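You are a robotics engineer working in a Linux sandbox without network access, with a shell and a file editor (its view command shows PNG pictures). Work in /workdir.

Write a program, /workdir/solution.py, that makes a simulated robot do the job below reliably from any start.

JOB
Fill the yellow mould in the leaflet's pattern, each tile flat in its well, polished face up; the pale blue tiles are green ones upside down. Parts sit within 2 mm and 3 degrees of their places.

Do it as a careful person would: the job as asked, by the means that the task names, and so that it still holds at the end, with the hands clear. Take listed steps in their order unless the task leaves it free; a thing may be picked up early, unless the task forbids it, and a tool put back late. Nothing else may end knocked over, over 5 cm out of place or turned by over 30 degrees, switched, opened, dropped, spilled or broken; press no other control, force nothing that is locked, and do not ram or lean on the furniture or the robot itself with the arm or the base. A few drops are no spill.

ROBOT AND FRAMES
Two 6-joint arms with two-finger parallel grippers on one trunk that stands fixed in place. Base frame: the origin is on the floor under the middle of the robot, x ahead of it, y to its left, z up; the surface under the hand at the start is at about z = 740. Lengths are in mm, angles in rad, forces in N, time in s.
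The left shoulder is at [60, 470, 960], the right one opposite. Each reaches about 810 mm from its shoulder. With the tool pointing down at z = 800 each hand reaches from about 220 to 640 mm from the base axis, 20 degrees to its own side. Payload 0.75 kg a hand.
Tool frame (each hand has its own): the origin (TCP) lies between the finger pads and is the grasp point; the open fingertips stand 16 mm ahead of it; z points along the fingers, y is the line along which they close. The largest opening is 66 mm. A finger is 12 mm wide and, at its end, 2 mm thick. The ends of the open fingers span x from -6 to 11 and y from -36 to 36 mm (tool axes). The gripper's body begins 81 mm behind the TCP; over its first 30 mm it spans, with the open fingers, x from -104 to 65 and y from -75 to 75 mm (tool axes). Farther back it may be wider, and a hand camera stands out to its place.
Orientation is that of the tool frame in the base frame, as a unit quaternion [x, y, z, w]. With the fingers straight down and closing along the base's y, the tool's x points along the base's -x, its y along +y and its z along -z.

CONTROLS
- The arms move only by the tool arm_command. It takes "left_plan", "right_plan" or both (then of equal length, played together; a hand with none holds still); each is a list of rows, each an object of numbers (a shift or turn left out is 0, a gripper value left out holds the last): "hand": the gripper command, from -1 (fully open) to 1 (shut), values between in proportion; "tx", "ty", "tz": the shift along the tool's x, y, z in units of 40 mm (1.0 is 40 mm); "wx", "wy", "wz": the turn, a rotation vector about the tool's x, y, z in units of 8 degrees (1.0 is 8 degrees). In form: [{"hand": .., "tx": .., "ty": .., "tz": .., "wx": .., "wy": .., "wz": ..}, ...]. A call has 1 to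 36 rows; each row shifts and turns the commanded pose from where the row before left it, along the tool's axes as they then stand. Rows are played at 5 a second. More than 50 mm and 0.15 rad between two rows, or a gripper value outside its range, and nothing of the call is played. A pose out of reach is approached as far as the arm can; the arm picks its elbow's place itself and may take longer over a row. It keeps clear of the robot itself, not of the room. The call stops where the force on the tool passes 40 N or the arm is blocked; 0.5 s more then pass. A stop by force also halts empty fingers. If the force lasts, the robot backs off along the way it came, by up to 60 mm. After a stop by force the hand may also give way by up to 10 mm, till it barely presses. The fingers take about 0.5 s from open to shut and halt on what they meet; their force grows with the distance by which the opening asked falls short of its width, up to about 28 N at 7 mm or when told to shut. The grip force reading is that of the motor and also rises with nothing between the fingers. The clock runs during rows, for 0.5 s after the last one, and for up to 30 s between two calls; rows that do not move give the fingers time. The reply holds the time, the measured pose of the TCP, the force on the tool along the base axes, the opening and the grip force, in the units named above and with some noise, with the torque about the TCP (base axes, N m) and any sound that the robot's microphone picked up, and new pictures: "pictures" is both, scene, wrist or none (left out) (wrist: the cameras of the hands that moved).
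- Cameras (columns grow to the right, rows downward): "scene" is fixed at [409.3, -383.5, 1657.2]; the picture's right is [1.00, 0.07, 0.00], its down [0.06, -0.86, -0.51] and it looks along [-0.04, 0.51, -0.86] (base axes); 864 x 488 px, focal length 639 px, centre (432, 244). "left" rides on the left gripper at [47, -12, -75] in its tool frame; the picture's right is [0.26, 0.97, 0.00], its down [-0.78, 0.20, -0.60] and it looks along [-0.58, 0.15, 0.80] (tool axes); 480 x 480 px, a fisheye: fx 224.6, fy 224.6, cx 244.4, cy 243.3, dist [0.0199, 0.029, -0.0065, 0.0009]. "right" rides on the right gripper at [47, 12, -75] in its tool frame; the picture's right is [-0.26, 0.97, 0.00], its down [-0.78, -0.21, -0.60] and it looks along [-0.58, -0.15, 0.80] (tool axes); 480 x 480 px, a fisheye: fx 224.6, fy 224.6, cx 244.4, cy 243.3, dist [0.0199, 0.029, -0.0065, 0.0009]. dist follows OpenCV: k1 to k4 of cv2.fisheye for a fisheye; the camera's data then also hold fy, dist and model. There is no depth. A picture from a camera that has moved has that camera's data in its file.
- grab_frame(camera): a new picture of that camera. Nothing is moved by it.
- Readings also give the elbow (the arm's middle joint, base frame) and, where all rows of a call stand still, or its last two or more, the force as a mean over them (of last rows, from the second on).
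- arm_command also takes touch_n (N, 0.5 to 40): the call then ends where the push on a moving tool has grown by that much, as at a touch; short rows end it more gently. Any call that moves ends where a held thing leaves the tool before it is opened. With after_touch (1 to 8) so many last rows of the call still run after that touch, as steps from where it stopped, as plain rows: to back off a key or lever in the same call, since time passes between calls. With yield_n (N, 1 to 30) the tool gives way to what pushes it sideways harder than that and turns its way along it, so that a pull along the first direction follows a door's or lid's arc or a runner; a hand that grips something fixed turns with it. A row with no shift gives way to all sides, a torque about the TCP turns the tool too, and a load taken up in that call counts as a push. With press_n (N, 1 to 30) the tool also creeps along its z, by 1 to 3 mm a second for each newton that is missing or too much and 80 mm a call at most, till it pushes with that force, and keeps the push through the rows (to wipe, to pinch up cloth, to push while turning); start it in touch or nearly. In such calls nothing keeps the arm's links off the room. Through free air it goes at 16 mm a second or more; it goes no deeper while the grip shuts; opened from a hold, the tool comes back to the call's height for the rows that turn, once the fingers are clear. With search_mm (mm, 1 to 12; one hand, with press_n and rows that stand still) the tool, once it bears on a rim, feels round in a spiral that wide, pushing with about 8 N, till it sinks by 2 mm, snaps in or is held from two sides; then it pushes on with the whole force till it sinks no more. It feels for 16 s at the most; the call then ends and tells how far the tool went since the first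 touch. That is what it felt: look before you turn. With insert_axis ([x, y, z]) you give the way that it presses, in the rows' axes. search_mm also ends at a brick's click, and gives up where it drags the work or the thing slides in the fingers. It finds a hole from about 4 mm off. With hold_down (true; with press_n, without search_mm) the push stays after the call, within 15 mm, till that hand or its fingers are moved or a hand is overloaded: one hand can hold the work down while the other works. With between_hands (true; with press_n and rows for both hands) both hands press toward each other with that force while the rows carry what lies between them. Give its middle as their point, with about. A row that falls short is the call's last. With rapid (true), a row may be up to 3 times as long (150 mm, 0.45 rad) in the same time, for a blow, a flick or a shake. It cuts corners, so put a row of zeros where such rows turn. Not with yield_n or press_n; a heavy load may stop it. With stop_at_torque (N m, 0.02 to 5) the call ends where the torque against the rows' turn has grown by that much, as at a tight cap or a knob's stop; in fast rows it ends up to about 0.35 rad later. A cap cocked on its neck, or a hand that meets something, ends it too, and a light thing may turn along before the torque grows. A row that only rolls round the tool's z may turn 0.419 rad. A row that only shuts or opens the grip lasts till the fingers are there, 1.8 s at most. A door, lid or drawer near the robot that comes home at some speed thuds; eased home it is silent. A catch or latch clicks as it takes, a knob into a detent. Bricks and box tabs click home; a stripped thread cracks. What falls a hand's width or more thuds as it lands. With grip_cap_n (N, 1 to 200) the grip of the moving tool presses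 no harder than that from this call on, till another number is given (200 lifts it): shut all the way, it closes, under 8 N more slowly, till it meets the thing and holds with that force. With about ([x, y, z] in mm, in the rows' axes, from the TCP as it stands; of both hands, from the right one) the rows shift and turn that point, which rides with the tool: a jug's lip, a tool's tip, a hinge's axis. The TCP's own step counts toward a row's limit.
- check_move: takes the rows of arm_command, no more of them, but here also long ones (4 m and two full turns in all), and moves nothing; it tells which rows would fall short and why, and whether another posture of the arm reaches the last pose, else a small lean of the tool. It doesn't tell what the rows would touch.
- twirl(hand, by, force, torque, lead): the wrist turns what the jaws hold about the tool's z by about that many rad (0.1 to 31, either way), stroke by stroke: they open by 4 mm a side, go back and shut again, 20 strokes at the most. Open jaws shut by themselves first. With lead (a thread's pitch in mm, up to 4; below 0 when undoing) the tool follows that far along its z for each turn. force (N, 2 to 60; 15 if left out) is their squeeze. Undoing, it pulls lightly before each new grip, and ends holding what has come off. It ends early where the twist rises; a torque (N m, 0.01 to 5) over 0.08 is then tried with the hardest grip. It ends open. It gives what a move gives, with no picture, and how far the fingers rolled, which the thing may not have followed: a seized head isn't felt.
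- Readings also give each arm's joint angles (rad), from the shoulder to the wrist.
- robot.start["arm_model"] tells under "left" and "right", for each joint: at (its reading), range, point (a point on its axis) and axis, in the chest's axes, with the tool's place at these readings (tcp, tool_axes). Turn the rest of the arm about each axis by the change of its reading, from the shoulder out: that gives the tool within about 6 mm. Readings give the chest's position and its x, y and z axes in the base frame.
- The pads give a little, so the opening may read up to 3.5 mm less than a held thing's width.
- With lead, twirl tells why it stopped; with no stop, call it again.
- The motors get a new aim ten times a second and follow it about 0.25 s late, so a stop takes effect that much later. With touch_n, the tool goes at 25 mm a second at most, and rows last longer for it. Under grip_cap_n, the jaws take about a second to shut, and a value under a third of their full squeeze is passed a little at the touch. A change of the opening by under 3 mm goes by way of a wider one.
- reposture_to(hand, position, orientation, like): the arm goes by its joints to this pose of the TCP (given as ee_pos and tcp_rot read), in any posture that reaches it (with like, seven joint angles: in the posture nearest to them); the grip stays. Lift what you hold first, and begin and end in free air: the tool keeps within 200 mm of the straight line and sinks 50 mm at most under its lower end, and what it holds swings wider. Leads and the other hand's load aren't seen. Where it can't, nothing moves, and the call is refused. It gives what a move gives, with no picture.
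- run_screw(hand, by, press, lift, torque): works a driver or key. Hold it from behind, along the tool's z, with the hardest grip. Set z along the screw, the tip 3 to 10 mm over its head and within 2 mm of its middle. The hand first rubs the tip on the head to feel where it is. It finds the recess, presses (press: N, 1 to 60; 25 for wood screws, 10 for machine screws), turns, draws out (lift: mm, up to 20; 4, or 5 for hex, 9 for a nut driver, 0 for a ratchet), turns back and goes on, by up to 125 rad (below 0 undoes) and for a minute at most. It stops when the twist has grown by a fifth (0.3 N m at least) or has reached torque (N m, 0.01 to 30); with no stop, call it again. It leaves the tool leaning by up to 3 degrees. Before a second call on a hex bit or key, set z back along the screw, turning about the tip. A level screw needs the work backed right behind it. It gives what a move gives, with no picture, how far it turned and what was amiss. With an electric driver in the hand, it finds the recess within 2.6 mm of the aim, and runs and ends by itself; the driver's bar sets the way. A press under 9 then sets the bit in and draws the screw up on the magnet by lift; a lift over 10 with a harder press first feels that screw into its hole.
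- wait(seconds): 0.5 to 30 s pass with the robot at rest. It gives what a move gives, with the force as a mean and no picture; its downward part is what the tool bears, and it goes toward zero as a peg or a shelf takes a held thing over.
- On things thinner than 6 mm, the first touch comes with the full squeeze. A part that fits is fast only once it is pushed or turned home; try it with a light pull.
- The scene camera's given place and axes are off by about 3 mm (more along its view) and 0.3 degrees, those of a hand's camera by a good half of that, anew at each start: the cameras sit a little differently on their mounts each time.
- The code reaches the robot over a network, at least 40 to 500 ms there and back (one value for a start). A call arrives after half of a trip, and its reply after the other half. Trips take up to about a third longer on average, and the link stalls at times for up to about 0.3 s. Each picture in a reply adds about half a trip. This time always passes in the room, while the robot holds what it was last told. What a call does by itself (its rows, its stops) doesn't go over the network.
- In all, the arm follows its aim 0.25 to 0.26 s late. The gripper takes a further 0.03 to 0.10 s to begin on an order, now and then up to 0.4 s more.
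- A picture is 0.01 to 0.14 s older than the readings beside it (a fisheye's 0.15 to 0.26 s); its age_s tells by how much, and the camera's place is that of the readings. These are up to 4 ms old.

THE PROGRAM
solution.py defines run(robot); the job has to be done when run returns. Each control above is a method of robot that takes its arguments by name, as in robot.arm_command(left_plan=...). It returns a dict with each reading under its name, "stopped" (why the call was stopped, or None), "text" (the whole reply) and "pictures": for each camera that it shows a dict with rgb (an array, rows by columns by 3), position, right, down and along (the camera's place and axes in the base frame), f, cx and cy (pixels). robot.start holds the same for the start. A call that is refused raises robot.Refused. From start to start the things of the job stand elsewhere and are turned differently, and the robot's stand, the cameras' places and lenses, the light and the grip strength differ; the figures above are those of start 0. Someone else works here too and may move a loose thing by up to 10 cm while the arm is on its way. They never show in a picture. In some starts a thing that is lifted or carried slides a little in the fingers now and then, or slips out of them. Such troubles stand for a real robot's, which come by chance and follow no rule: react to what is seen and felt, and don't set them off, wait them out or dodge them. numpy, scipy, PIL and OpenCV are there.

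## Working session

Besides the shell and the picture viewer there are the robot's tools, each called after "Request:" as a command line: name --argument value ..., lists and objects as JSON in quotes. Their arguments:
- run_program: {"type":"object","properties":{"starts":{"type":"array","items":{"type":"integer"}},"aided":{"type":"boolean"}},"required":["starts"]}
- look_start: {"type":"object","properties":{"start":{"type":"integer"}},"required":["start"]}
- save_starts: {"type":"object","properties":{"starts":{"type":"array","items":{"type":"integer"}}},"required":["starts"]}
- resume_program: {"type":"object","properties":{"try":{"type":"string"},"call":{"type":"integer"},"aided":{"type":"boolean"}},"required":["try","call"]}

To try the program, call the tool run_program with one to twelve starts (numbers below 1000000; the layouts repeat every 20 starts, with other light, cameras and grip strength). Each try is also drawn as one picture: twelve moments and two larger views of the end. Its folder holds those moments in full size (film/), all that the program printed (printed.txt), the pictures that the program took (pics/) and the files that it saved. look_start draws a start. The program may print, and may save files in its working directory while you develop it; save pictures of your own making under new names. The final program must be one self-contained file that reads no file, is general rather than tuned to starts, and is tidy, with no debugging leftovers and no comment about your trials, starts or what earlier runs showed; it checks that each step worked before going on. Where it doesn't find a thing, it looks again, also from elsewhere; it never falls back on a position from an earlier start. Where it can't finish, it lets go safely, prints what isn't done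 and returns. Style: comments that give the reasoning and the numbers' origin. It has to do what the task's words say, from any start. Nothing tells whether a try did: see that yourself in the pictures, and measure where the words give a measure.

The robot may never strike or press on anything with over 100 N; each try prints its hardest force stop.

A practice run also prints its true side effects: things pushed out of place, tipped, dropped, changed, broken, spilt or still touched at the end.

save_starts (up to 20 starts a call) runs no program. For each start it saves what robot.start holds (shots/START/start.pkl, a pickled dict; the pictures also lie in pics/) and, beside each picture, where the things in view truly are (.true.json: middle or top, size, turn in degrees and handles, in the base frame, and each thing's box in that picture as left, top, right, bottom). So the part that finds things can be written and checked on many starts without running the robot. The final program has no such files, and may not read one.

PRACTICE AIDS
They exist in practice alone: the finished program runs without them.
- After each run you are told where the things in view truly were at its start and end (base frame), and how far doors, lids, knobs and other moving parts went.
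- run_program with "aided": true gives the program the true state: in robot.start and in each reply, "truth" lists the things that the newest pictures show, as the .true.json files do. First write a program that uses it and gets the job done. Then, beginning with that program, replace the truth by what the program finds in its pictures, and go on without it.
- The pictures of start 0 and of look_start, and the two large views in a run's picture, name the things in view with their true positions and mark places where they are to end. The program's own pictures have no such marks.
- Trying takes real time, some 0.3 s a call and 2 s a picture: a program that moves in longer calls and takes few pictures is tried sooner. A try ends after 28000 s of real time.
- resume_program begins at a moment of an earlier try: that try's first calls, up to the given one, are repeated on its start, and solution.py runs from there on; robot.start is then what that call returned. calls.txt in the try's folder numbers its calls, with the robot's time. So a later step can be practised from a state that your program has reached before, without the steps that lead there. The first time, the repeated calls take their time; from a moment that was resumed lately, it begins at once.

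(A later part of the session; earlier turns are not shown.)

```bash
cd /workdir && wc -l src/*.py && cat src/a_geom.py src/b_vision.py
```

```text
  131 src/a_geom.py
  369 src/b_vision.py
  231 src/c_arm.py
  246 src/d_bench.py
  466 src/e_job.py
 1443 total
import itertools
from collections import Counter
from contextlib import suppress

import cv2
import numpy as np
from scipy.ndimage import gaussian_filter1d, maximum_filter1d, minimum_filter1d
from scipy.signal import argrelmax
from scipy.spatial.transform import Rotation

DEG = np.pi / 180
UP = np.array([0.0, 0.0, 1.0])

# Sizes in mm, measured in close hand-camera pictures. Heights are above the floor.
TABLE = 740.0
HALF = {"tile": np.array([24.0, 24.0, 4.0]),
        "mould": np.array([110.0, 110.0, 4.0]),
        "rack": np.array([161.0, 85.5, 3.0])}
PITCH = 51.0                 # from well to well; a well is 49.5 wide
RIM_INSIDE = 101.2           # from the mould's middle to the inside of its rim
RIB_TOP = TABLE + 7.4
WELL_FLOOR = TABLE + 3.0
RAIL_TOP = TABLE + 16.0
BEVEL = 0.5                  # radius of a tile's edges
SLOTS = [(x, y) for x in (-120, -40, 40, 120) for y in (-44, 44)]   # tile places on a rack
TIP = np.array([3.3, 0.0, 16.6])   # middle of the fingers' end edges in the tool frame
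TIP_HALF = 5.0                     # half the length of that edge


# ---------------------------------------------------------------- geometry

def pose(R, p):
    T = np.eye(4)
    T[:3, :3], T[:3, 3] = R, p
    return T


def shift(x, y, z):
    return pose(np.eye(3), (x, y, z))


def inv(T):
    return pose(T[:3, :3].T, -T[:3, :3].T @ T[:3, 3])


def rot(v):
    return cv2.Rodrigues(np.asarray(v, float))[0]


def rotvec(R):
    return Rotation.from_matrix(R).as_rotvec()


def turn(x, y, z):
    return pose(rot((x, y, z)), np.zeros(3))


def flat(x, y, z, yaw):
    return pose(rot(UP * yaw), (x, y, z))


def apply(T, P):
    return np.asarray(P, float) @ T[:3, :3].T + T[:3, 3]


def yaw_of(T):
    return np.arctan2(T[1, 0], T[0, 0])


def tilt_of(T):
    return np.arccos(np.clip(T[2, 2], -1, 1))


def wrap(angle, period=2 * np.pi):
    return (angle + period / 2) % period - period / 2


def difference(A, B):
    """The shift and the turn (base axes) that take pose B to pose A."""
    return np.r_[A[:3, 3] - B[:3, 3], rotvec(A[:3, :3] @ B[:3, :3].T)]


def moved(T, d):
    """The inverse of difference: T shifted and turned about its own origin."""
    return pose(rot(d[3:]) @ T[:3, :3], T[:3, 3] + d[:3])


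def raised(T, dz):
    return shift(0, 0, dz) @ T


def distance(A, B):
    return np.linalg.norm(A[:2, 3] - B[:2, 3])


def unit(v):
    return v / (np.linalg.norm(v, axis=-1, keepdims=True) + 1e-12)


def orthonormal(columns):
    u, _, vt = np.linalg.svd(np.array(columns, float).T)
    return u @ vt


def squared(T, like):
    """T turned about its own z by the quarter turns that bring it nearest to the pose like."""
    off = yaw_of(inv(like) @ T)
    return T @ turn(0, 0, wrap(off, np.pi / 2) - off)


class Trouble(Exception):
    """Something isn't as expected: the step is given up and the table is looked over again."""


class Thing:
    """A tile, the mould or a rack: a box whose pose T is that of its middle, z up."""

    def __init__(self, colour, T):
        self.colour, self.T = colour, T       # of a tile, the colour of its upper face
        self.kind = colour if colour in HALF else "tile"
        self.half = HALF[self.kind]
        self.level = T[2, 3]                  # height of its middle if it lies flat, else None
        self.filled = {}                      # the mould's wells that hold a tile

    def corners(self):
        return apply(self.T, np.array(list(itertools.product((-1, 1), repeat=3))) * self.half)

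    def outside(self, P):
        """How far these points lie beside its outline, seen from above; below 0 within it."""
        local = (np.asarray(P)[..., :2] - self.T[:2, 3]) @ rot(UP * yaw_of(self.T))[:2, :2]
        return (abs(local) - self.half[:2]).max(-1)
# ---------------------------------------------------------------- pictures

# Colours as (mean log brightness, log red/green, log green/blue) relative to the table, which
# takes out each camera's exposure and cast: the mean and the spread seen over many pictures.
COLOURS = {"table": ((-0.03, 0.00, 0.00), (0.20, 0.04, 0.04)),
           "mould": ((-0.15, 0.30, 0.62), (0.35, 0.11, 0.24)),
           "red": ((-0.53, 0.54, 0.11), (0.30, 0.17, 0.08)),
           "green": ((-0.58, -0.27, -0.01), (0.35, 0.10, 0.05)),
           "blue": ((0.15, -0.16, -0.18), (0.28, 0.05, 0.05)),
           "cream": ((0.33, -0.02, 0.04), (0.13, 0.035, 0.04)),
           "rack": ((-0.85, 0.10, 0.10), (0.30, 0.06, 0.06)),
           "robot": ((-1.30, -0.04, -0.04), (0.45, 0.07, 0.07)),
           "red glare": ((-0.15, 0.23, -0.01), (0.18, 0.07, 0.05)),
           "green glare": ((-0.12, -0.18, -0.05), (0.18, 0.05, 0.04)),
           "shaded": ((-1.42, -0.15, 0.13), (0.22, 0.06, 0.05))}   # a green face held upright
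SHADOW = 0.75   # the light that is left under the hand, where cream is as dim as the table
LABEL = {name: i for i, name in enumerate(COLOURS)}
# A polished face that mirrors the lamp looks pale, and a green one then nearly blue. So green
# and blue tiles are searched for alike, and a face counts as green once it was seen dark.
GREENISH = ["green", "green glare", "blue"]
LOOKS = {"mould": ["mould"], "rack": ["rack"], "cream": ["cream"], "red": ["red", "red glare"],
         "green": GREENISH, "blue": GREENISH, "shaded": ["shaded", "green"]}
PALE = ["blue", "green glare", "red glare"]
OPPONENT = np.array([[1 / 3, 1 / 3, 1 / 3], [1, -1, 0], [0, 1, -1]])

# A finger in the tool frame, y counted outward from its pad: three straight pieces of its
# outline as the hand camera sees it (fitted to 40 cameras' pictures), and a hull around it.
FINGER_LINES = [((7.0, 0.2, 16.6), (0.5, 0.2, 16.6), 6),
                ((-3.2, 0.64, 12.0), (-23.1, 6.06, -43.4), 28),
                ((13.5, 13.8, -9.6), (8.45, 4.5, 14.1), 20)]
FINGER_HULL = np.array([(8.6, 0, 17), (-2, 0, 17), (8.4, 4, 17), (15, 16.5, -16), (22, 27, -30),
                        (26, 34, -48), (30, 40, -72), (-34, 8, -72), (26, 8, -72)], float)
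IMAGE_CIRCLE = 262   # px; beyond it a hand camera's picture is dim or black
BODY_ROW = 435       # the gripper's body fills a hand camera's picture below this row

import os; PALE_T=float(os.environ.get('PT',0.07))
STEP, RIDGE, RIM = 0, 1, 2   # kinds of edge: any change, a bright line, the end of the yellow


class Picture:
    def __init__(self, data):
        self.rgb = data["rgb"].astype(np.float32)
        self.focal = np.array([data["f"], data.get("fy", data["f"])])
        self.centre = np.array([data["cx"], data["cy"]])
        self.dist = data["dist"] if data.get("model") == "fisheye" else None
        self.T = pose(orthonormal([data["right"], data["down"], data["along"]]), data["position"])
        self.table = np.array([147.0, 138.0, 132.0])   # the table's colour in this camera
        self.usable = np.ones(self.rgb.shape[:2], np.float32)
        self.smooth = cv2.GaussianBlur(self.rgb, (0, 0), 0.7)

    def project(self, P):
        """Pixels of points given in the camera's own frame."""
        if self.dist is None:
            return P[..., :2] / np.maximum(P[..., 2:], 1e-6) * self.focal + self.centre
        r = np.hypot(P[..., 0], P[..., 1]) + 1e-9
        angle = np.minimum(np.arctan2(r, P[..., 2]), 1.6)
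        bent = angle * np.polyval([*self.dist[::-1], 1], angle ** 2)
        return P[..., :2] * (bent / r)[..., None] * self.focal + self.centre

    def pixels(self, P):
        """Pixels of points given in the frame that the camera's pose T is given in."""
        return self.project(apply(inv(self.T), P))

    def sample(self, image, uv):
        grid = uv.astype(np.float32).reshape(len(uv), -1, 2)
        out = cv2.remap(image, grid[..., 0], grid[..., 1], cv2.INTER_LINEAR)
        return out.reshape(uv.shape[:-1] + image.shape[2:])

    def hide_gripper(self, mount, opening):
        rows, cols = np.indices(self.usable.shape)
        mask = np.hypot(cols - self.centre[0], rows - self.centre[1]) < IMAGE_CIRCLE
        mask = (mask & (rows < BODY_ROW)).astype(np.uint8)
        ends = np.array(list(itertools.combinations(FINGER_HULL, 2)))
        steps = np.linspace(0, 1, 24)[:, None, None]
        finger = ends[:, 0] * steps + ends[:, 1] * (1 - steps) + (0, opening / 2, 0)
        for side in (-1, 1):
            uv = self.project(apply(inv(mount), finger.reshape(-1, 3) * (1, side, 1)))
            cv2.fillConvexPoly(mask, cv2.convexHull(np.round(uv).astype(np.int32)), 0)
        self.usable = cv2.erode(mask, np.ones((5, 5)), borderValue=0).astype(np.float32)

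    def hide(self, thing):
        corners = thing.corners()
        edges = np.vstack([np.linspace(a, b, 6) for a, b in itertools.combinations(corners, 2)])
        hull = cv2.convexHull(np.round(self.pixels(edges)).astype(np.int32))
        cv2.fillConvexPoly(self.usable, hull, 0)
        cv2.polylines(self.usable, [hull], True, 0, 5)

    def balance(self):
        """Learns the table's colour from the bright, greyish spots in the middle of its top."""
        patch = np.broadcast_arrays(np.arange(330, 660, 6), np.arange(-330, 560, 6)[:, None], TABLE)
        rgb = self.sample(self.rgb, self.pixels(np.stack(patch, axis=-1))).reshape(-1, 3)
        level = rgb.mean(1)
        greyish = (level > 70) & (np.ptp(rgb, axis=1) < 0.4 * level)
        if greyish.sum() > 30:
            self.table = np.median(rgb[greyish], axis=0)

    def shade(self, rgb):
        return np.log((rgb + 4) / (self.table + 4)) @ OPPONENT.T

    def labels(self, P):
        """The colour class at these points; -1 where the picture doesn't show them."""
        uv = self.pixels(P)
        shade = self.shade(self.sample(self.smooth, uv))
        cost = [(((shade - mean) / spread) ** 2).sum(-1) + 2 * np.log(spread).sum()
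                for mean, spread in COLOURS.values()]
        return np.where(self.sample(self.usable, uv) > 0.99, np.argmin(cost, axis=0), -1)

    def edge_strength(self, uv, normal, kind, reach):
        """Offsets along each normal, up to reach px, and how clear an edge lies at each."""
        s = np.arange(-reach - 3.5, reach + 3.51, 0.5)
        line = uv[:, None] + normal[:, None] * s[:, None]
        along = normal[:, None, ::-1] * (1, -1)
        rgb = np.mean([self.sample(self.rgb, line + along * a) for a in (-1.5, -0.5, 0.5, 1.5)], 0)
        rgb = rgb / (rgb.mean(1, keepdims=True) + 15)
        # Hue counts more than brightness: shadows and sheen change only the latter.
        slope = gaussian_filter1d(rgb @ OPPONENT.T, 1.7, axis=1, order=1) * (2, 3, 3)
        step = np.linalg.norm(slope, axis=2)
        # A rib's top is paler than what lies on both sides of it, unlike the fringe of its shadow.
        blue = gaussian_filter1d(rgb[..., 2], 1, axis=1)
        flank = minimum_filter1d(blue, 5, axis=1)
        pale = blue - np.maximum(np.roll(flank, 5, axis=1), np.roll(flank, -5, axis=1))
        ridge = -8 * gaussian_filter1d(rgb.mean(2), 2.0, axis=1, order=2)
        ridge *= maximum_filter1d(pale, 3, axis=1) > PALE_T
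        strength = np.choose(kind[:, None].astype(int), [step, ridge, step * (slope[..., 2] > 0)])
        strength *= self.sample(self.usable, line) > 0.99
        return s[6:-6], strength[:, 6:-6]

    def find_edges(self, uv, normal, kind, reach):
        """Offset of the best edge near each point, and a weight for it (0: none there)."""
        s, strength = self.edge_strength(uv, normal, kind, reach)
        left, mid, right = strength[:, :-2], strength[:, 1:-1], strength[:, 2:]
        peak = (mid > left) & (mid >= right) & (left > 0) & (right > 0)
        nearness = np.exp(-0.7 * (s[1:-1] / reach) ** 2)
        best = np.argmax(peak * np.tanh(np.abs(mid) / 0.12) * nearness, axis=1)
        left, mid, right, peak = (a[np.arange(len(uv)), best] for a in (left, mid, right, peak))
        offset = s[1:-1][best] + 0.25 * (left - right) / np.minimum(left - 2 * mid + right, -1e-9)
        return offset, peak * np.clip((mid - 0.02) / 0.06, 0, 1)


def among(labels, names):
    return np.isin(labels, [LABEL[name] for name in names])


def face_share(pic, tile, names):
    """The share of the tile's visible upper face that has one of these colours."""
    grid = np.linspace(-19, 19, 9)
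    labels = pic.labels(apply(tile.T, np.stack(np.broadcast_arrays(grid, grid[:, None], 4.0), -1)))
    return among(labels, names).sum() / max((labels >= 0).sum(), 20)


def sides_in_place(pic, T):
    """For each side of a tile at T: 1 if its edge is seen there, 0 if not, nan if it can't be told.

    A well allows 0.75 mm either way. An edge that rests on a rib stands out and is raised; seen
    from across the tile, both make it appear farther out, by 2 mm at least.
    """
    across, eye = np.arange(-6, 5.5, 0.2), apply(inv(T), pic.T[:3, 3])
    verdict = np.full((4, 2), np.nan)
    for side, end in itertools.product(range(4), (0, 1)):
        along = np.linspace(10, 21, 16)[:, None] * (2 * end - 1)
        S = turn(0, 0, side * np.pi / 2)
        uv = pic.pixels(apply(T @ S, np.stack(np.broadcast_arrays(24 + across, along, 3.8), -1)))
        if eye @ S[:3, 0] < 26 and pic.sample(pic.usable, uv)[:, across < 3].min() > 0.99:
            rgb = np.median(pic.sample(pic.rgb, uv), axis=0)      # the median drops the veins
            rgb = rgb / (rgb[:10].mean() + 15) @ OPPONENT.T
            step = np.linalg.norm(gaussian_filter1d(rgb, 2, axis=0, order=1) * (5, 10, 10), axis=1)
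            peaks = argrelmax(step)[0]
            # True edges reach 0.2 or more, the marbling 0.06.
            verdict[side, end] = np.any((abs(across[peaks] + 0.2) < 1.5) & (step[peaks] > 0.12))
    return np.fmin(*verdict.T)


def outline(thing, eye, pale=False):
    """Rows of (point, direction, kind, weight, side) on the edges seen from eye, in its frame."""
    rows = []

    def add(side, across, height, half, gap, kind=STEP, weight=1.0, keep=None):
        along = np.linspace(-half, half, int(2 * half / gap) + 1)
        along = along if keep is None else along[[keep(a) for a in along]]
        R = rot(UP * side * np.pi / 2)
        P = np.c_[np.full_like(along, across), along, np.full_like(along, height)] @ R.T
        rows.append(np.c_[P, np.tile([*R[:, 1], kind, weight, side], (len(P), 1))])

    def empty(side, across, along):
        x, y, _ = rot(UP * side * np.pi / 2) @ (across, along, 0)
        return (int(x // PITCH) + 2, int(y // PITCH) + 2) not in thing.filled

    for side in range(4):
        out, _, above = rot(-UP * side * np.pi / 2) @ eye
        a, b, h = thing.half[side % 2], thing.half[1 - side % 2], thing.half[2]
        gap, bevel = (2.0, BEVEL) if thing.kind == "tile" else (3.0, 0.0)
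        # A side that faces the eye shows its lower edge, and its upper one as a crease; a pale
        # face stands out better than its dark sides.
        lower = out > a and not pale
        height = -h + bevel if lower else h - bevel
        ray = unit(np.array([a - out, height - above]))
        add(side, a - bevel - bevel * ray[1], height + bevel * ray[0], b - 3, gap,
            RIM if thing.kind == "mould" else STEP)
        if lower and (out - a) > 0.12 * above and thing.kind != "rack":
            add(side, a - bevel / 3, h - bevel / 3, b - 3, 2 * gap, weight=0.4)
        if thing.kind == "mould":
            if out < RIM_INSIDE - 15:
                add(side, RIM_INSIDE, h, 97, 4, keep=lambda s: empty(side, 90, s))
            for rib in (-PITCH, 0, PITCH) if side < 2 else ():
                add(side, rib, RIB_TOP - TABLE - h, 97, 4, RIDGE, keep=lambda s: (
                    abs(wrap(s, PITCH)) > 4 and (empty(side, rib - 9, s) or empty(side, rib + 9, s))))
    return np.vstack(rows)


def hidden(P, eye, tiles):
    """Which of these points lie behind a tile at one of these poses, or closely beside it."""
    out = np.zeros(len(P), bool)
    half = HALF["tile"] + (0.9, 0.9, 0)
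    for T in tiles:
        start = apply(inv(T), eye)
        ray = apply(inv(T), P) - start + 1e-9
        a, b = (-half - start) / ray, (half - start) / ray
        enter, leave = np.minimum(a, b).max(1), np.maximum(a, b).min(1)
        out |= (enter < leave) & (enter < 1) & (leave > 0)
    return out


def edge_terms(pic, P, D, kind, reach):
    """For points P on edges along D: px per mm of shift, the px to the edge seen, its weight."""
    uv = pic.pixels(P)
    normal = unit((pic.pixels(P + 0.1 * D) - uv)[:, ::-1] * (1, -1))
    slope = np.stack([((pic.pixels(P + 0.1 * e) - uv) * normal).sum(1) * 10 for e in np.eye(3)], 1)
    offset, weight = pic.find_edges(uv, normal, kind, reach)
    return slope, offset, weight


def fit(pic, thing, doubt, tiles, reaches=(6, 4, 2.5, 1.5, 1.5)):
    """Moves the thing until its edges lie on those in the picture, searching reaches px far.

    doubt gives how far its x, y, z and the turns about them may be off; tiles may hide edges.
    Returns the share of its visible edge points that were found within 0.8 px, for each side and
    for the ribs along each axis (nan for those out of sight).
    """
    eye, before, spread = pic.T[:3, 3], thing.T, np.asarray(doubt) + 1e-6
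    pale = thing.kind == "tile" and face_share(pic, thing, PALE) > 0.5
    for reach in reaches:
        rows = outline(thing, apply(inv(thing.T), eye), pale)
        P = apply(thing.T, rows[:, :3])
        seen = pic.sample(pic.usable, pic.pixels(P)[:, None])[:, 0] > 0.99
        seen &= ~hidden(P, eye, tiles + [placed(thing, well) for well in thing.filled])
        if thing.kind == "mould":      # seen at under 30 degrees, its rim is a few pixels wide
            seen &= unit(eye - P)[:, 2] > 0.5
        if seen.sum() < 12:
            return np.full(6, np.nan)
        rows, P = rows[seen], P[seen]
        slope, offset, weight = edge_terms(pic, P, rows[:, 3:6] @ thing.T[:3, :3].T, rows[:, 6], reach)
        J = np.c_[slope, np.cross(P - thing.T[:3, 3], slope)] * spread
        # Each side may look a little off as a whole. One that faces the eye has several edges
        # close together, so it has little say until the others have placed the thing.
        facing = (apply(inv(thing.T), eye)[[0, 1, 0, 1]] * (1, 1, -1, -1) > thing.half[[0, 1, 0, 1]])
        slack = np.where(facing & (reach > 2), 0.6 * reach, 0.3) * (thing.kind == "tile")
        J = np.c_[J, np.diag(slack)[rows[:, 8].astype(int)]]
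        strayed = np.r_[difference(thing.T, before) / spread, np.zeros(4)]
        step = robust_step(J, offset, weight * rows[:, 7], strayed, reach)
        thing.T = moved(thing.T, step[:6] * spread)
    found = (weight > 0) & (abs(offset - J @ step) < 0.8)
    # A side counts by the clearer of its two edges.
    sides = rows[:, 8] + 4 * (rows[:, 6] == RIDGE)
    lines = [[(sides == side) & (rows[:, 7] == w) for w in (1, 0.4)] for side in range(6)]
    return np.array([max([found[line].mean() for line in pair if line.sum() >= 5], default=np.nan)
                     for pair in lines])


def placed(mould, well):
    """The pose of a tile that lies in this well; wells count along the mould's x and y."""
    return mould.T @ shift(*(np.array(well) - 1.5) * PITCH, WELL_FLOOR - TABLE)


def robust_step(J, offset, weight, strayed, reach):
    """Least squares with a unit prior, in which ever smaller misfits count as outliers."""
    step = np.zeros(J.shape[1])
    for scale in reach * np.array([1, 0.6, 0.4, 0.3, 0.25, 0.25]):
        w = weight / (1 + ((offset - J @ step) / scale) ** 2) ** 2 / max(scale, 0.6) ** 2
        step = np.linalg.solve(J.T @ (J * w[:, None]) + np.eye(len(step)),
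                               J.T @ (w * offset) - strayed)
    return step


def fit_mount(pic, mount, opening):
    """The camera's true pose on the gripper, from the fingers' outline; and the share found."""
    P = np.vstack([np.linspace(a, b, n) for a, b, n in FINGER_LINES]) + (0, opening / 2, 0)
    D = np.vstack([np.tile(unit(np.subtract(b, a)), (n, 1)) for a, b, n in FINGER_LINES])
    P, D = np.vstack([P, P * (1, -1, 1)]), np.vstack([D, D * (1, -1, 1)])
    spread = np.array([1.5, 1.5, 2.0] + [0.17 * DEG] * 3)   # as the robot's description gives it
    pic.T = mount
    for reach in (14, 9, 5, 3, 2, 1.5):
        slope, offset, weight = edge_terms(pic, P, D, np.full(len(P), STEP), reach)
        J = -np.c_[slope, np.cross(P - pic.T[:3, 3], slope)] * spread
        step = robust_step(J, offset, weight * 4, difference(pic.T, mount) / spread, reach)
        pic.T = moved(pic.T, step * spread)
    return pic.T, np.mean((weight > 0) & (abs(offset) < 0.8))


def find(pic, colour, around, reach, least):
    """Poses of things of this colour within reach of the pose around, and in its plane.

    The picture is laid flat on the things' top and matched with their shape in every turn.
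    Returns (score, pose), the best first; a perfect match scores 1.
    """
    kind = colour if colour in HALF else "tile"
    a, b, top = HALF[kind]
    cell, ring = (2.0, 9.0) if kind == "tile" else (3.0, 14.0)
    n = int((np.hypot(a, b) + ring) / cell) + 1
    x, y = (cell * np.arange(-m, m + 1) for m in (np.broadcast_to(reach, 2) // cell).astype(int) + n)
    labels = pic.labels(apply(around, np.stack(np.broadcast_arrays(x, y[:, None], top), axis=-1)))
    own = among(labels, LOOKS[colour])
    unseen = (labels < 0) | (labels == LABEL["robot"]) & (colour != "shaded")
    # A large thing has to stand on the table; what lies around a tile is merely not tile.
    other = ~own & ~unseen if kind == "tile" else among(labels, ("table", "cream"))
    inside = np.where(unseen, 0.25, np.where(own, 1, -0.5)).astype(np.float32)
    outside = np.where(unseen, 0.4, np.where(other, 1, -1.0 * own)).astype(np.float32)
    gx, gy = np.meshgrid(*[cell * np.arange(-n, n + 1)] * 2)
    yaws = np.arange(-90, 90, 2) if a != b else np.arange(-45, 45, 5 if kind == "tile" else 2)
    scores = []
    for yaw in yaws * DEG:
        u, v = gx * np.cos(yaw) + gy * np.sin(yaw), gy * np.cos(yaw) - gx * np.sin(yaw)
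        out = np.maximum(abs(u) - a, abs(v) - b)
        body = (out < -1) & ((out > -10) | (kind == "tile"))
        beside = (out > 2) & (out < ring)
        scores.append(sum(cv2.matchTemplate(image, (part / part.sum()).astype(np.float32),
                                            cv2.TM_CCORR) * share
                          for image, part, share in ((inside, body, 0.6), (outside, beside, 0.4))))
    best, which = np.max(scores, axis=0), np.argmax(scores, axis=0)
    found = []
    while best.max() > least:
        row, col = np.unravel_index(best.argmax(), best.shape)
        spot = flat(x[col + n], y[row + n], 0, yaws[which[row, col]] * DEG)
        found.append((float(best[row, col]), around @ spot))
        cv2.circle(best, (int(col), int(row)), int(1.5 * a / cell), -1, -1)
    return found


# The leaflet leans back behind the work; laid flat on this plane, it appears about upright.
LEAFLET = shift(740, 0, TABLE) @ turn(0, -55 * DEG, 0)
# Its printed tiles, as (log brightness, log red/green, log green/blue) relative to the paper.
INKS = {"red": (-1.14, 0.57, 0.03), "green": (-1.30, -0.19, 0.01), "cream": (-0.30, 0.04, 0.14)}


def read_leaflet(pic):
    """The pattern of each finished mosaic drawn on the leaflet, row by row from the far left."""
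    up, left = np.broadcast_arrays(np.arange(450, -100, -1.5)[:, None], np.arange(600, -400, -1.5))
    sheet = pic.sample(pic.rgb, pic.pixels(apply(LEAFLET, np.stack([up, left, 0 * up], axis=-1))))
    paper = cv2.blur(cv2.dilate(cv2.blur(sheet, (5, 5)), np.ones((61, 61))), (31, 31))
    ink = (sheet[..., 2] < 0.6 * paper[..., 2]).astype(np.uint8)
    for hole in cv2.findContours(ink, cv2.RETR_LIST, cv2.CHAIN_APPROX_SIMPLE)[0]:
        if cv2.contourArea(hole) < 900:
            cv2.fillPoly(ink, [hole], 1)
    ink = cv2.morphologyEx(ink, cv2.MORPH_OPEN, np.ones((7, 7)))   # takes off lines and letters
    cells = ((np.argwhere(np.ones((4, 4)))[:, ::-1] - 1.5) * PITCH)[:, None]
    cells = cells + 10 * (np.argwhere(np.ones((3, 3))) - 1)
    square = np.float32([(-1, -1), (1, -1), (1, 1), (-1, 1)]) * np.float32(HALF["mould"][0])
    patterns = []
    for blob in cv2.findContours(ink, cv2.RETR_LIST, cv2.CHAIN_APPROX_NONE)[0]:
        points = blob[:, 0].astype(np.float32)
        quad = points[np.argmax(points @ square.T, axis=0)]
        if not 900 < 0.9 * cv2.contourArea(blob) < cv2.contourArea(quad) < 20000:
            continue
        uv = cv2.perspectiveTransform(cells, cv2.getPerspectiveTransform(square, quad))
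        shade = np.log((pic.sample(sheet, uv) + 4) / (pic.sample(paper, uv) + 4)) @ OPPONENT.T
        misfit = np.linalg.norm((shade[:, :, None] - list(INKS.values())) * (2, 4, 6), axis=-1)
        misfit = np.sort(misfit, axis=1)[:, 6]       # most of a cell has to have the colour
        if misfit.min(1).max() < 1 and np.ptp(misfit.argmin(1)) > 0:   # one colour alone: a brick
            patterns.append(tuple(list(INKS)[i] for i in misfit.argmin(1)))
    return patterns
```

```bash
cd /workdir && cat src/c_arm.py src/d_bench.py
```

```text
# ---------------------------------------------------------------- arms

# Link lengths from the arm model. Its third joint is fixed; the others are waist, shoulder,
# elbow, forearm roll, wrist pitch and wrist roll.
JOINTS = [0, 1, 3, 4, 5, 6]
UPPER_ARM = np.array([59.55, 0.0, 300.0])
FOREARM, HAND = 300.0, 199.75
DOWN = np.diag([-1.0, 1.0, -1.0, 1.0])   # fingers down, closing along y
OPEN, SHUT = -1.0, 1.0

# Friction: a joint stays this far (rad) behind its command, whichever way it runs.
FRICTION = np.array([5.7, 11.3, 7.0, 1.2, 1.0, 3.0]) * 1e-3

SAG = np.array([1.5] * 3 + [0.5 * DEG] * 3)   # how much the true pose strays from place to place
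MAX_STRETCH = 588.0   # leaves 18 mm of the straight arm's length for corrections
# The gripper's body in the tool frame, and the robot's own platform in front of the table.
BODY = np.array(list(itertools.product((-104, 65), (-75, 75), (-81, -111))), float)
PLATFORM_FRONT, PLATFORM_TOP = 170.0, 833.0


def grip_for(opening):
    return 1 - opening / 33.1


class Arm:
    """One arm with its camera. Poses are true ones: the reading plus what pictures have shown."""

    def __init__(self, robot, name):
        self.robot, self.name = robot, name
        model = robot.start["arm_model"][name]
        self.shoulder = np.add(model["point"][1], robot.start["chest position"])
        self.side = np.sign(self.shoulder[1])
        self.sign = np.where([1, 0, 0, 1, 0, 1], np.sign(model["axis"][0][2]), 1)
        self.limits = np.array(model["range"])[JOINTS]
        self.bias = np.zeros(6)            # what the commands have lately had to add
        self.fixes, self.model, self.latest = [], None, None
        self.held = self.grasp = None      # the tile in the fingers, and its pose in the tool frame
        self.grip = OPEN
        self.read(robot.start)
        self.aim = self.q + self.droop(self.q)   # the joints as commanded
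        pic = Picture(robot.start["pictures"][name])
        tool = pose(orthonormal(model["tool_axes"]), self.reading[:3, 3])
        self.mount, _ = fit_mount(pic, inv(tool) @ pic.T, self.opening)
        self.table = pic.table

    def read(self, reply):
        self.reply = reply
        self.q = self.sign * np.array(reply[self.name + "_joint angles"])[JOINTS]
        self.reading = pose(Rotation.from_quat(reply[self.name + "_tcp_rot"]).as_matrix(),
                            reply[self.name + "_ee_pos"])
        self.opening = reply[self.name + "_gripper_width"]

    def forward(self, q):
        """The tool's pose at these joint angles, and its change with each of them."""
        links = (0 * UP, UPPER_ARM, FOREARM * UP, 0 * UP, 0 * UP, HAND * UP)
        R, p, axes, points = np.eye(3), self.shoulder, [], []
        for angle, axis, link in zip(q, np.eye(3)[[2, 1, 1, 2, 1, 2]], links):
            axes.append(R @ axis)
            points.append(p)
            R = R @ rot(axis * angle)
            p = p + R @ link
        return pose(R, p), np.c_[np.cross(axes, p - np.array(points)), axes].T

    def stretch(self, T):
        """Distance from the shoulder to the wrist; 606 mm is the straight arm."""
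        return np.linalg.norm(T[:3, 3] - HAND * T[:3, 2] - self.shoulder)

    def drawn_in(self, T, margin):
        """T moved toward the shoulder as far as it takes to keep this margin of reach."""
        while self.stretch(T) > MAX_STRETCH - margin:
            T = shift(*5 * unit(self.shoulder[:2] - T[:2, 3]), 0) @ T
        return T

    def solutions(self, T):
        """The joint angles for a pose, with the wrist bent one way and the other."""
        wrist = T[:3, 3] - HAND * T[:3, 2] - self.shoulder
        upper, crank = np.linalg.norm(UPPER_ARM), np.arctan2(UPPER_ARM[0], UPPER_ARM[2])
        cosine = (wrist @ wrist - upper ** 2 - FOREARM ** 2) / (2 * upper * FOREARM)
        bend = np.arccos(np.clip(cosine, -1, 0.995))
        waist = np.arctan2(wrist[1], wrist[0])
        lift = np.arctan2(np.hypot(*wrist[:2]), wrist[2]) - crank - np.arctan2(
            FOREARM * np.sin(bend), upper + FOREARM * np.cos(bend))
        M = rot((0, -lift - crank - bend, 0)) @ rot(-UP * waist) @ T[:3, :3]
        return [np.array([waist, lift, crank + bend, np.arctan2(s * M[1, 2], s * M[0, 2]),
                          s * np.arccos(np.clip(M[2, 2], -1, 1)),
                          np.arctan2(s * M[2, 1], -s * M[2, 0])]) for s in (1, -1)]

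    def inverse(self, T, near):
        return min((near + wrap(q - near) for q in self.solutions(T)),
                   key=lambda q: abs(q - near).sum())

    def room(self, q):
        """How far the joint nearest to its limit is from it."""
        return min((q - self.limits[:, 0]).min(), (self.limits[:, 1] - q).min())

    # The true pose differs from the reading by offsets in the joints and in the tool's mounting,
    # and by some sag. A Gaussian process over the fixes that pictures gave predicts it.

    def offset_terms(self, q):
        T, J = self.forward(q)
        tool = np.kron(np.eye(2), T[:3, :3]) * ([3.0] * 3 + [2.5 * DEG] * 3)
        return np.c_[J * 0.8 * DEG, tool]

    @staticmethod
    def likeness(a, b):
        return np.exp(-((a - b) ** 2 * (3, 3, 3, 1, 1, 0.3)).sum(-1))

    def note_fix(self, T, noise):
        """Takes in a true pose of the tool, whose six parts are known to within noise."""
        offset = difference(T, self.reading)
        self.fixes = [fix for fix in self.fixes
                      if self.likeness(fix[0], self.q) < 0.95 or np.any(fix[3] < noise)]
        self.fixes.append((self.q, self.offset_terms(self.q), offset, noise))
        qs, terms, offsets, noises = (np.array(part) for part in zip(*self.fixes))
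        terms = np.vstack(terms)
        K = terms @ terms.T + np.kron(self.likeness(qs[:, None], qs), np.diag(SAG ** 2))
        weights = np.linalg.solve(K + np.diag(noises.ravel() ** 2), offsets.ravel())
        self.model = qs, weights.reshape(-1, 6) * SAG ** 2, terms.T @ weights
        self.latest = self.q, np.zeros(6)
        self.latest = self.q, offset - self.offset(self.q)   # near this fix, it holds exactly

    def offset(self, q):
        if not self.fixes:
            return np.zeros(6)
        qs, sags, sizes = self.model
        return (self.offset_terms(q) @ sizes + self.likeness(qs, q) @ sags
                + self.likeness(self.latest[0], q) * self.latest[1])

    @property
    def pose(self):
        return moved(self.reading, self.offset(self.q))

    def joints_for(self, T, near):
        """The joint readings at which the tool truly has this pose."""
        for _ in range(2):
            near = self.inverse(moved(T, -self.offset(near)), near)
        return near

    def play(self, aims, grip=None, still=2):
        """Moves the command through these joint angles, in rows of at most 45 mm and 0.14 rad."""
        rows, last = [], self.aim
        self.grip = self.grip if grip is None else grip
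        for aim in aims:
            for n in itertools.count(1):
                poses = [self.forward(q)[0] for q in np.linspace(last, aim, n + 1)]
                steps = [np.r_[S[:3, 3] / 40, rotvec(S[:3, :3]) / (8 * DEG)]
                         for S in (inv(A) @ B for A, B in zip(poses, poses[1:]))]
                if all(np.linalg.norm(s[:3]) < 1.2 and np.linalg.norm(s[3:]) < 1.05 for s in steps):
                    break
            rows += steps
            last = aim
        rows = [dict(zip(("tx", "ty", "tz", "wx", "wy", "wz"), map(float, step)), hand=self.grip)
                for step in rows + [np.zeros(6)] * still]
        for first in range(0, len(rows), 36):
            self.read(self.robot.arm_command(**{self.name + "_plan": rows[first:first + 36]}))
            if self.reply["stopped"]:
                # The command is now where the arm was, and the arm has since sunk below it.
                self.aim, self.bias = self.q + self.droop(self.q), np.zeros(6)
                raise Trouble(self.reply["stopped"])
        self.aim = last

    @staticmethod
    def droop(q):
        """What the command has to add for the arm's weight: it grows with the level reaches."""
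        elbow = UPPER_ARM[2] * np.sin(q[1]) + UPPER_ARM[0] * np.cos(q[1])
        forearm = FOREARM * np.sin(q[1] + q[2])
        return -1e-3 * np.array([0, 0.066 * elbow + 0.022 * forearm, 0.03 * forearm, 0, 0, 0])

    def follow(self, path, grip=None, learn=0.3):
        """Takes the joints along a path, commanding ahead of it by their friction and droop."""
        ways = [np.sign(q - last) * (abs(q - last) > 0.0012) for last, q in zip([self.q] + path, path)]
        self.play([q + self.droop(q) + self.bias + way * FRICTION for q, way in zip(path, ways)], grip)
        self.bias = np.clip(self.bias + learn * (path[-1] - self.q), -0.022, 0.022)

    def step(self, T, grip=None):
        """A short, straight move."""
        self.follow([self.joints_for(T, self.q)], grip)

    def settle(self, T, within, axes, tries=4):
        """Steps to T until it is within so many mm along these three axes, and so many degrees."""
        for _ in range(tries):
            self.step(T)
            miss = difference(T, self.pose)
            if np.all(np.r_[abs(miss[:3] @ axes), np.linalg.norm(miss[3:]) / DEG] < within):
                break

    def posture(self, T):
        """The joint angles that give this true pose with room to spare, or None."""
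        body = apply(T, BODY)
        floor = np.where(body[:, 0] < PLATFORM_FRONT + 20, PLATFORM_TOP, RAIL_TOP + 8) + 15
        if self.stretch(T) > MAX_STRETCH + 25 or np.any(body[:, 2] < floor):
            return None
        q = wrap(self.joints_for(T, min(self.solutions(T), key=lambda q: abs(q[3]))))
        roomy = self.room(q) > 0.15 and abs(q[4]) > 0.25   # a straight wrist swings wildly
        return q if roomy and self.stretch(self.forward(q)[0]) < MAX_STRETCH else None

    def effort(self, *poses):
        """A measure of how awkward these poses are; infinite if one is out of reach."""
        postures = [self.posture(T) for T in poses]
        if any(q is None for q in postures):
            return np.inf
        return max(abs(q[5]) + abs(q[3]) + 5 * max(0, 0.9 - q[2]) for q in postures)

    def travel(self, T, height, grip=None):
        """Up to the height, across in a straight line while the joints turn evenly, and down."""
        start, goal = self.pose, self.posture(T)
        if goal is None:
            raise Trouble("out of reach")
        first = self.joints_for(raised(start, max(0, height - start[2, 3])), self.q)
        final = self.joints_for(raised(T, max(0, height - T[2, 3])), goal)
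        a, b = self.forward(first)[0][:3, 3], self.forward(final)[0][:3, 3]
        n = int(max(np.linalg.norm(b - a) / 42, abs(final - first).max() / 0.12)) + 1
        path = [first] if start[2, 3] < height - 2 else []
        for share in np.linspace(0, 1, n + 1)[1:]:
            q = first + share * (final - first)
            for _ in range(4):      # waist, shoulder and elbow bring the tool onto the line
                now, J = self.forward(q)
                miss = a + share * (b - a) - now[:3, 3]
                J = J[:3, :3]
                q[:3] += np.linalg.solve(J.T @ J + 900 * np.eye(3), J.T @ miss)
            path.append(q)
        path += [goal] if T[2, 3] < height - 2 else []
        self.follow(path, grip, 0.6)

    def look(self):
        pic = Picture(self.robot.grab_frame(camera=self.name)["pictures"][self.name])
        pic.T, pic.table = self.pose @ self.mount, self.table
        pic.hide_gripper(self.mount, self.opening)
        return pic


# ---------------------------------------------------------------- what lies on the table

WORK_MIDDLE, WORK_REACH = (450.0, 100.0), (270.0, 600.0)   # the part of the table that is searched
VIEW_HEIGHT = 950.0     # from here a hand camera shows a whole rack between the open fingers
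CARRY_HEIGHT = 808.0    # a carried tile clears those on the racks by 20 mm
STRAY = 170.0           # no tile gets farther than this from the racks and the mould
WELLS = [(i, j) for i in (3, 2, 1, 0) for j in range(4)]   # the leaflet's order: far row first


def doubts(sideways, height, tilt, yaw):
    return np.array([sideways, sideways, height, tilt * DEG, tilt * DEG, yaw * DEG])


def quality(shares, least=3):
    """One number for a fit: 1 if all edges were found, 0 if too few of them are in sight."""
    seen = ~np.isnan(shares)
    if seen.sum() < least or not (seen[::2].any() and seen[1::2].any()):
        return 0.0
    found = np.sort(shares[seen])
    worst = found[int(len(found) > 4)]     # of many edges, one may be unclear
    return (found.mean() + worst) / 2 - 0.1 * (len(found) < 4)


def note_face(pic, tile):
    """A face that has passed for blue gets the colour that it shows in good light."""
    if tile.colour == "blue" and tilt_of(tile.T) < 35 * DEG:
        tile.colour = next((colour for colour in ("green", "red", "cream")
                            if face_share(pic, tile, [colour]) > 0.5), "blue")


class Bench:
    """The two arms and the map of the table, which every picture brings up to date."""

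    def __init__(self, robot):
        self.robot = robot
        self.arms = self.left, self.right = Arm(robot, "left"), Arm(robot, "right")
        self.mould, self.racks, self.loose = None, [], []
        self.charted = []     # things whose place the fixed camera gave, and that still lie there
        self.parked = set()

    def empty_wells(self):
        return [well for well in WELLS if well not in self.mould.filled]

    def other(self, arm):
        return self.right if arm is self.left else self.left

    def park(self, arm):
        if arm not in self.parked:
            arm.travel(shift(290, 440 * arm.side, 900) @ DOWN, 900)
            self.parked.add(arm)

    def go(self, arm, T, grip=None):
        """Takes one hand to a pose over the table, with the other one out of its way."""
        self.park(self.other(arm))
        self.parked.discard(arm)
        arm.travel(T, CARRY_HEIGHT, grip)

    def view(self, arm, x, y, height=VIEW_HEIGHT):
        """Looks down on this spot, or toward it from as near as the arm gets."""
        self.go(arm, arm.drawn_in(shift(x - 15, y, height) @ DOWN, 25), None if arm.held else OPEN)
        pic = self.look(arm)
        if not arm.fixes:
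            pic.balance()
            arm.table = pic.table
        return pic

    def look(self, arm):
        pic = arm.look()
        if arm.held:
            self.check_held(arm, pic)
        return pic

    def match(self, pic, thing, doubt, reach=0):
        """Finds the thing in the picture, up to reach mm from where it was. Returns the quality."""
        before, guesses = thing.T, [thing.T]
        tiles = [tile.T for tile in self.loose if tile is not thing]
        if reach:
            # Where the two hands meet, their readings disagree by up to 25 mm, also in depth.
            depths = range(-24, 37, 12) if thing.colour == "shaded" else [0]
            hits = [hit for depth in depths
                    for hit in find(pic, thing.colour, before @ shift(0, 0, depth), reach, 0.4)[:4]]
            hits.sort(key=lambda hit: distance(hit[1], before) / 400 - hit[0])
            guesses = [T for _, T in hits[:4]] + guesses
        searches = [(5, 3, 2, 1.5, 1.5), (10, 7, 4, 2.5, 1.5, 1.5)]
        searches += [(24, 18, 12, 7, 4, 2.5, 1.5, 1.5)] * (thing.kind == "mould")
        best = 0, before
        for guess in guesses:
            for reaches in searches:
                thing.T = guess
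                shares = fit(pic, thing, doubt, tiles, reaches)
                if thing.colour == "shaded":   # behind one side stands the other, equally dark hand
                    shares[np.argmin(np.nan_to_num(shares[:4], nan=-1))] = np.nan
                score = quality(shares, 3 if thing.kind == "tile" or reach > 30 else 2)
                if score > best[0] and (thing.kind != "tile" or not reach or
                                        face_share(pic, thing, LOOKS[thing.colour]) > 0.3):
                    best = score, thing.T
                if best[0] > 0.93:
                    break
            if best[0] > 0.6:
                break
        thing.T = best[1] if best[0] > 0.5 else before
        if best[0] > 0.5:
            note_face(pic, thing)
        return best[0]

    def sight(self, arm, thing, reach=0, pic=None):
        """Measures the thing, and the tile in the hand, with the hand's camera.

        As the thing's height and level are known, the picture also corrects those of the hand.
        """
        pic = pic or self.look(arm)
        before = thing.T
        if thing.level is None:
            doubt = doubts(6, 6, 4, 4) if reach else doubts(2, 2, 1.5, 2)
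        else:
            doubt = doubts(6, 3, 0.8 if arm.fixes else 4, 4) if reach else doubts(2, 1.5, 0.4, 1.5)
        if self.match(pic, thing, doubt, reach) <= 0.5:
            # Someone may have moved it by 10 cm; that far off, a tile could be another one.
            if thing.kind == "tile":
                pic.table = pic.table * (SHADOW if thing.colour == "cream" else 1)
            if self.match(pic, thing, doubt, reach + (10 if thing.kind == "tile" else 110)) <= 0.5:
                raise Trouble(f"the {thing.kind} isn't seen")
        if thing.level is not None:
            true = flat(*thing.T[:2, 3], thing.level, yaw_of(thing.T))
            noise = doubts(500, 1, 1, 90) if thing.kind == "tile" else doubts(500, 0.5, 0.3, 90)
            if thing in self.charted and distance(thing.T, before) < 30:
                true, noise = before, doubts(3, 0.5, 0.3, 0.7)
            pic.T = true @ inv(thing.T) @ pic.T
            thing.T = true
            arm.note_fix(pic.T @ inv(arm.mount), noise)
        if arm.held:
            arm.held.T = arm.pose @ arm.grasp
        return pic

    def check_held(self, arm, pic):
        """Measures how the tile sits in the fingers, where it may have slid."""
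        tile = arm.held
        tile.T = arm.pose @ arm.grasp
        if not 44 < arm.opening < 50:
            raise Trouble("the tile has left the fingers")
        # What lies behind the tile changes and can mislead a fit, so the grasp stands while it fits.
        if quality(fit(pic, tile, doubts(0.1, 0.1, 0.1, 0.1), [], (1.5,))) < 0.7:
            if all(self.match(pic, tile, doubt, reach) <= 0.5 for doubt, reach in
                   ((doubts(1.5, 1.5, 1.5, 1), 0), (doubts(5, 5, 8, 5), 0), (doubts(5, 5, 8, 5), 20))):
                raise Trouble("the tile in the fingers isn't seen")
        arm.grasp = inv(arm.pose) @ tile.T
        note_face(pic, tile)
        pic.hide(tile)

    def chart(self, pic):
        """Looks for those of the mould and the racks that haven't been found yet."""
        for kind, wanted in (("mould", 1), ("rack", 2)):
            known = self.racks if kind == "rack" else [self.mould] * (self.mould is not None)
            middle = flat(*WORK_MIDDLE, TABLE + HALF[kind][2], 0)
            for _, T in find(pic, kind, middle, WORK_REACH, 0.45)[:3] if len(known) < wanted else ():
                thing = Thing(kind, T)
                doubt = doubts(8, 0, 0, 3) if pic.dist is None else doubts(12, 10, 4, 4)
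                if (len(known) < wanted and all(distance(T, k.T) > 200 for k in known)
                        and np.nansum(fit(pic, thing, doubt, [])[:4]) > 2.2):
                    thing.T = flat(*thing.T[:2, 3], thing.level, yaw_of(thing.T))
                    known.append(thing)
                    self.mould = thing if kind == "mould" else self.mould
                    self.charted += [thing] * (pic.dist is None)

    def first_map(self):
        pic = Picture(self.robot.start["pictures"]["scene"])
        pic.balance()
        self.chart(pic)
        for x, y in itertools.product((450, 330), (130, 420, -130)):
            if self.mould and len(self.racks) == 2:
                break
            self.chart(self.view(self.left if y > 0 else self.right, x, y, 1000))
        if not self.mould:
            raise Trouble("the mould isn't found")

    def read_pattern(self):
        """The colour for each well, once two drawings or two views of the leaflet agree."""
        places = ((430, 0), (430, 100), (430, -100), (380, 200), (380, -200), (480, 0))
        near = self.mould.T[1, 3]
        views = itertools.chain(
            (Picture(data) for data in self.robot.start["pictures"].values()),
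            (self.view(self.left if near + y > 0 else self.right, x, near + y, 1000) for x, y in places))
        votes = Counter()
        for pic in views:
            votes.update(read_leaflet(pic))
            for pattern, count in votes.items():
                if count >= votes.total() - count + 2:
                    return {(3 - k // 4, 3 - k % 4): colour for k, colour in enumerate(pattern)}
        raise Trouble("the leaflet can't be read")

    def support(self, T):
        """The height of the middle of a tile that lies flat here, or None if it can't lie flat."""
        corners = apply(T, [(x, y, 0) for x in (-22, 22) for y in (-22, 22)])
        for rack in self.racks:
            x, y, _ = apply(inv(rack.T), T[:3, 3])
            if abs(x) < 145 and abs(abs(y) - SLOTS[0][1] * -1) < 13:
                return RAIL_TOP + 4
        if all(thing.outside(corners).min() > 0 for thing in self.racks + [self.mould]):
            return TABLE + 4
        return None

    def scan(self, pic, x, y, reach=230):
        """The tiles outside the wells that this picture shows around a spot, with scores."""
        eye, found = pic.T[:3, 3], []
        for colour in ("red", "blue", "cream"):
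            for score, T in find(pic, colour, flat(x, y, RAIL_TOP, 0), reach, 0.55)[:10]:
                def at(height):
                    along = (height - eye[2]) / (T[2, 3] - eye[2])
                    return pose(T[:3, :3], eye + along * (T[:3, 3] - eye))

                if any(distance(at(WELL_FLOOR + 4), placed(self.mould, well)) < 9 and
                       LOOKS[seated.colour] == LOOKS[colour] for well, seated in self.mould.filled.items()):
                    continue
                levels = [h for h in (RAIL_TOP + 4, TABLE + 4) if self.support(at(h)) == h]
                tile = Thing(colour, at(levels[0] if levels else RIB_TOP + 6))
                tile.level = levels[0] if levels else None
                near = min(thing.outside(tile.T[:3, 3]) for thing in self.racks + [self.mould])
                if near > STRAY:
                    continue
                fitted = self.match(pic, tile, doubts(3, 0.3, 0.3, 4) if levels else doubts(4, 5, 8, 6))
                # On a rack nothing else has a tile's colour; elsewhere the edges have to agree.
                if score + fitted > (0.75 if tile.level == RAIL_TOP + 4 else 1.35):
                    found.append((score + fitted, tile))
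        return found

    def survey(self):
        """Looks the table over from above, from more places as long as tiles are missing."""
        wanted = len(self.empty_wells()) - sum(bool(arm.held) for arm in self.arms)
        spots = [(self.mould, self.mould.T[:2, 3])] + [(rack, rack.T[:2, 3]) for rack in self.racks]
        spots += [(None, xy) for xy in itertools.product((330, 560), (-300, -60, 180, 420, 620))]
        self.loose, found = [], []
        for thing, (x, y) in spots:
            if thing is None and len(self.loose) >= wanted:
                break
            arm = self.left if y > 0 or thing is self.mould else self.right
            pic = self.view(arm, x, y)
            if thing:
                self.sight(arm, thing, 60, pic)
            found += self.scan(pic, x, y)
            self.loose = []
            for score, tile in sorted(found, key=lambda hit: -hit[0]):
                if all(distance(tile.T, known.T) > 30 for known in self.loose):
                    self.loose.append(tile)
        self.charted = []
```

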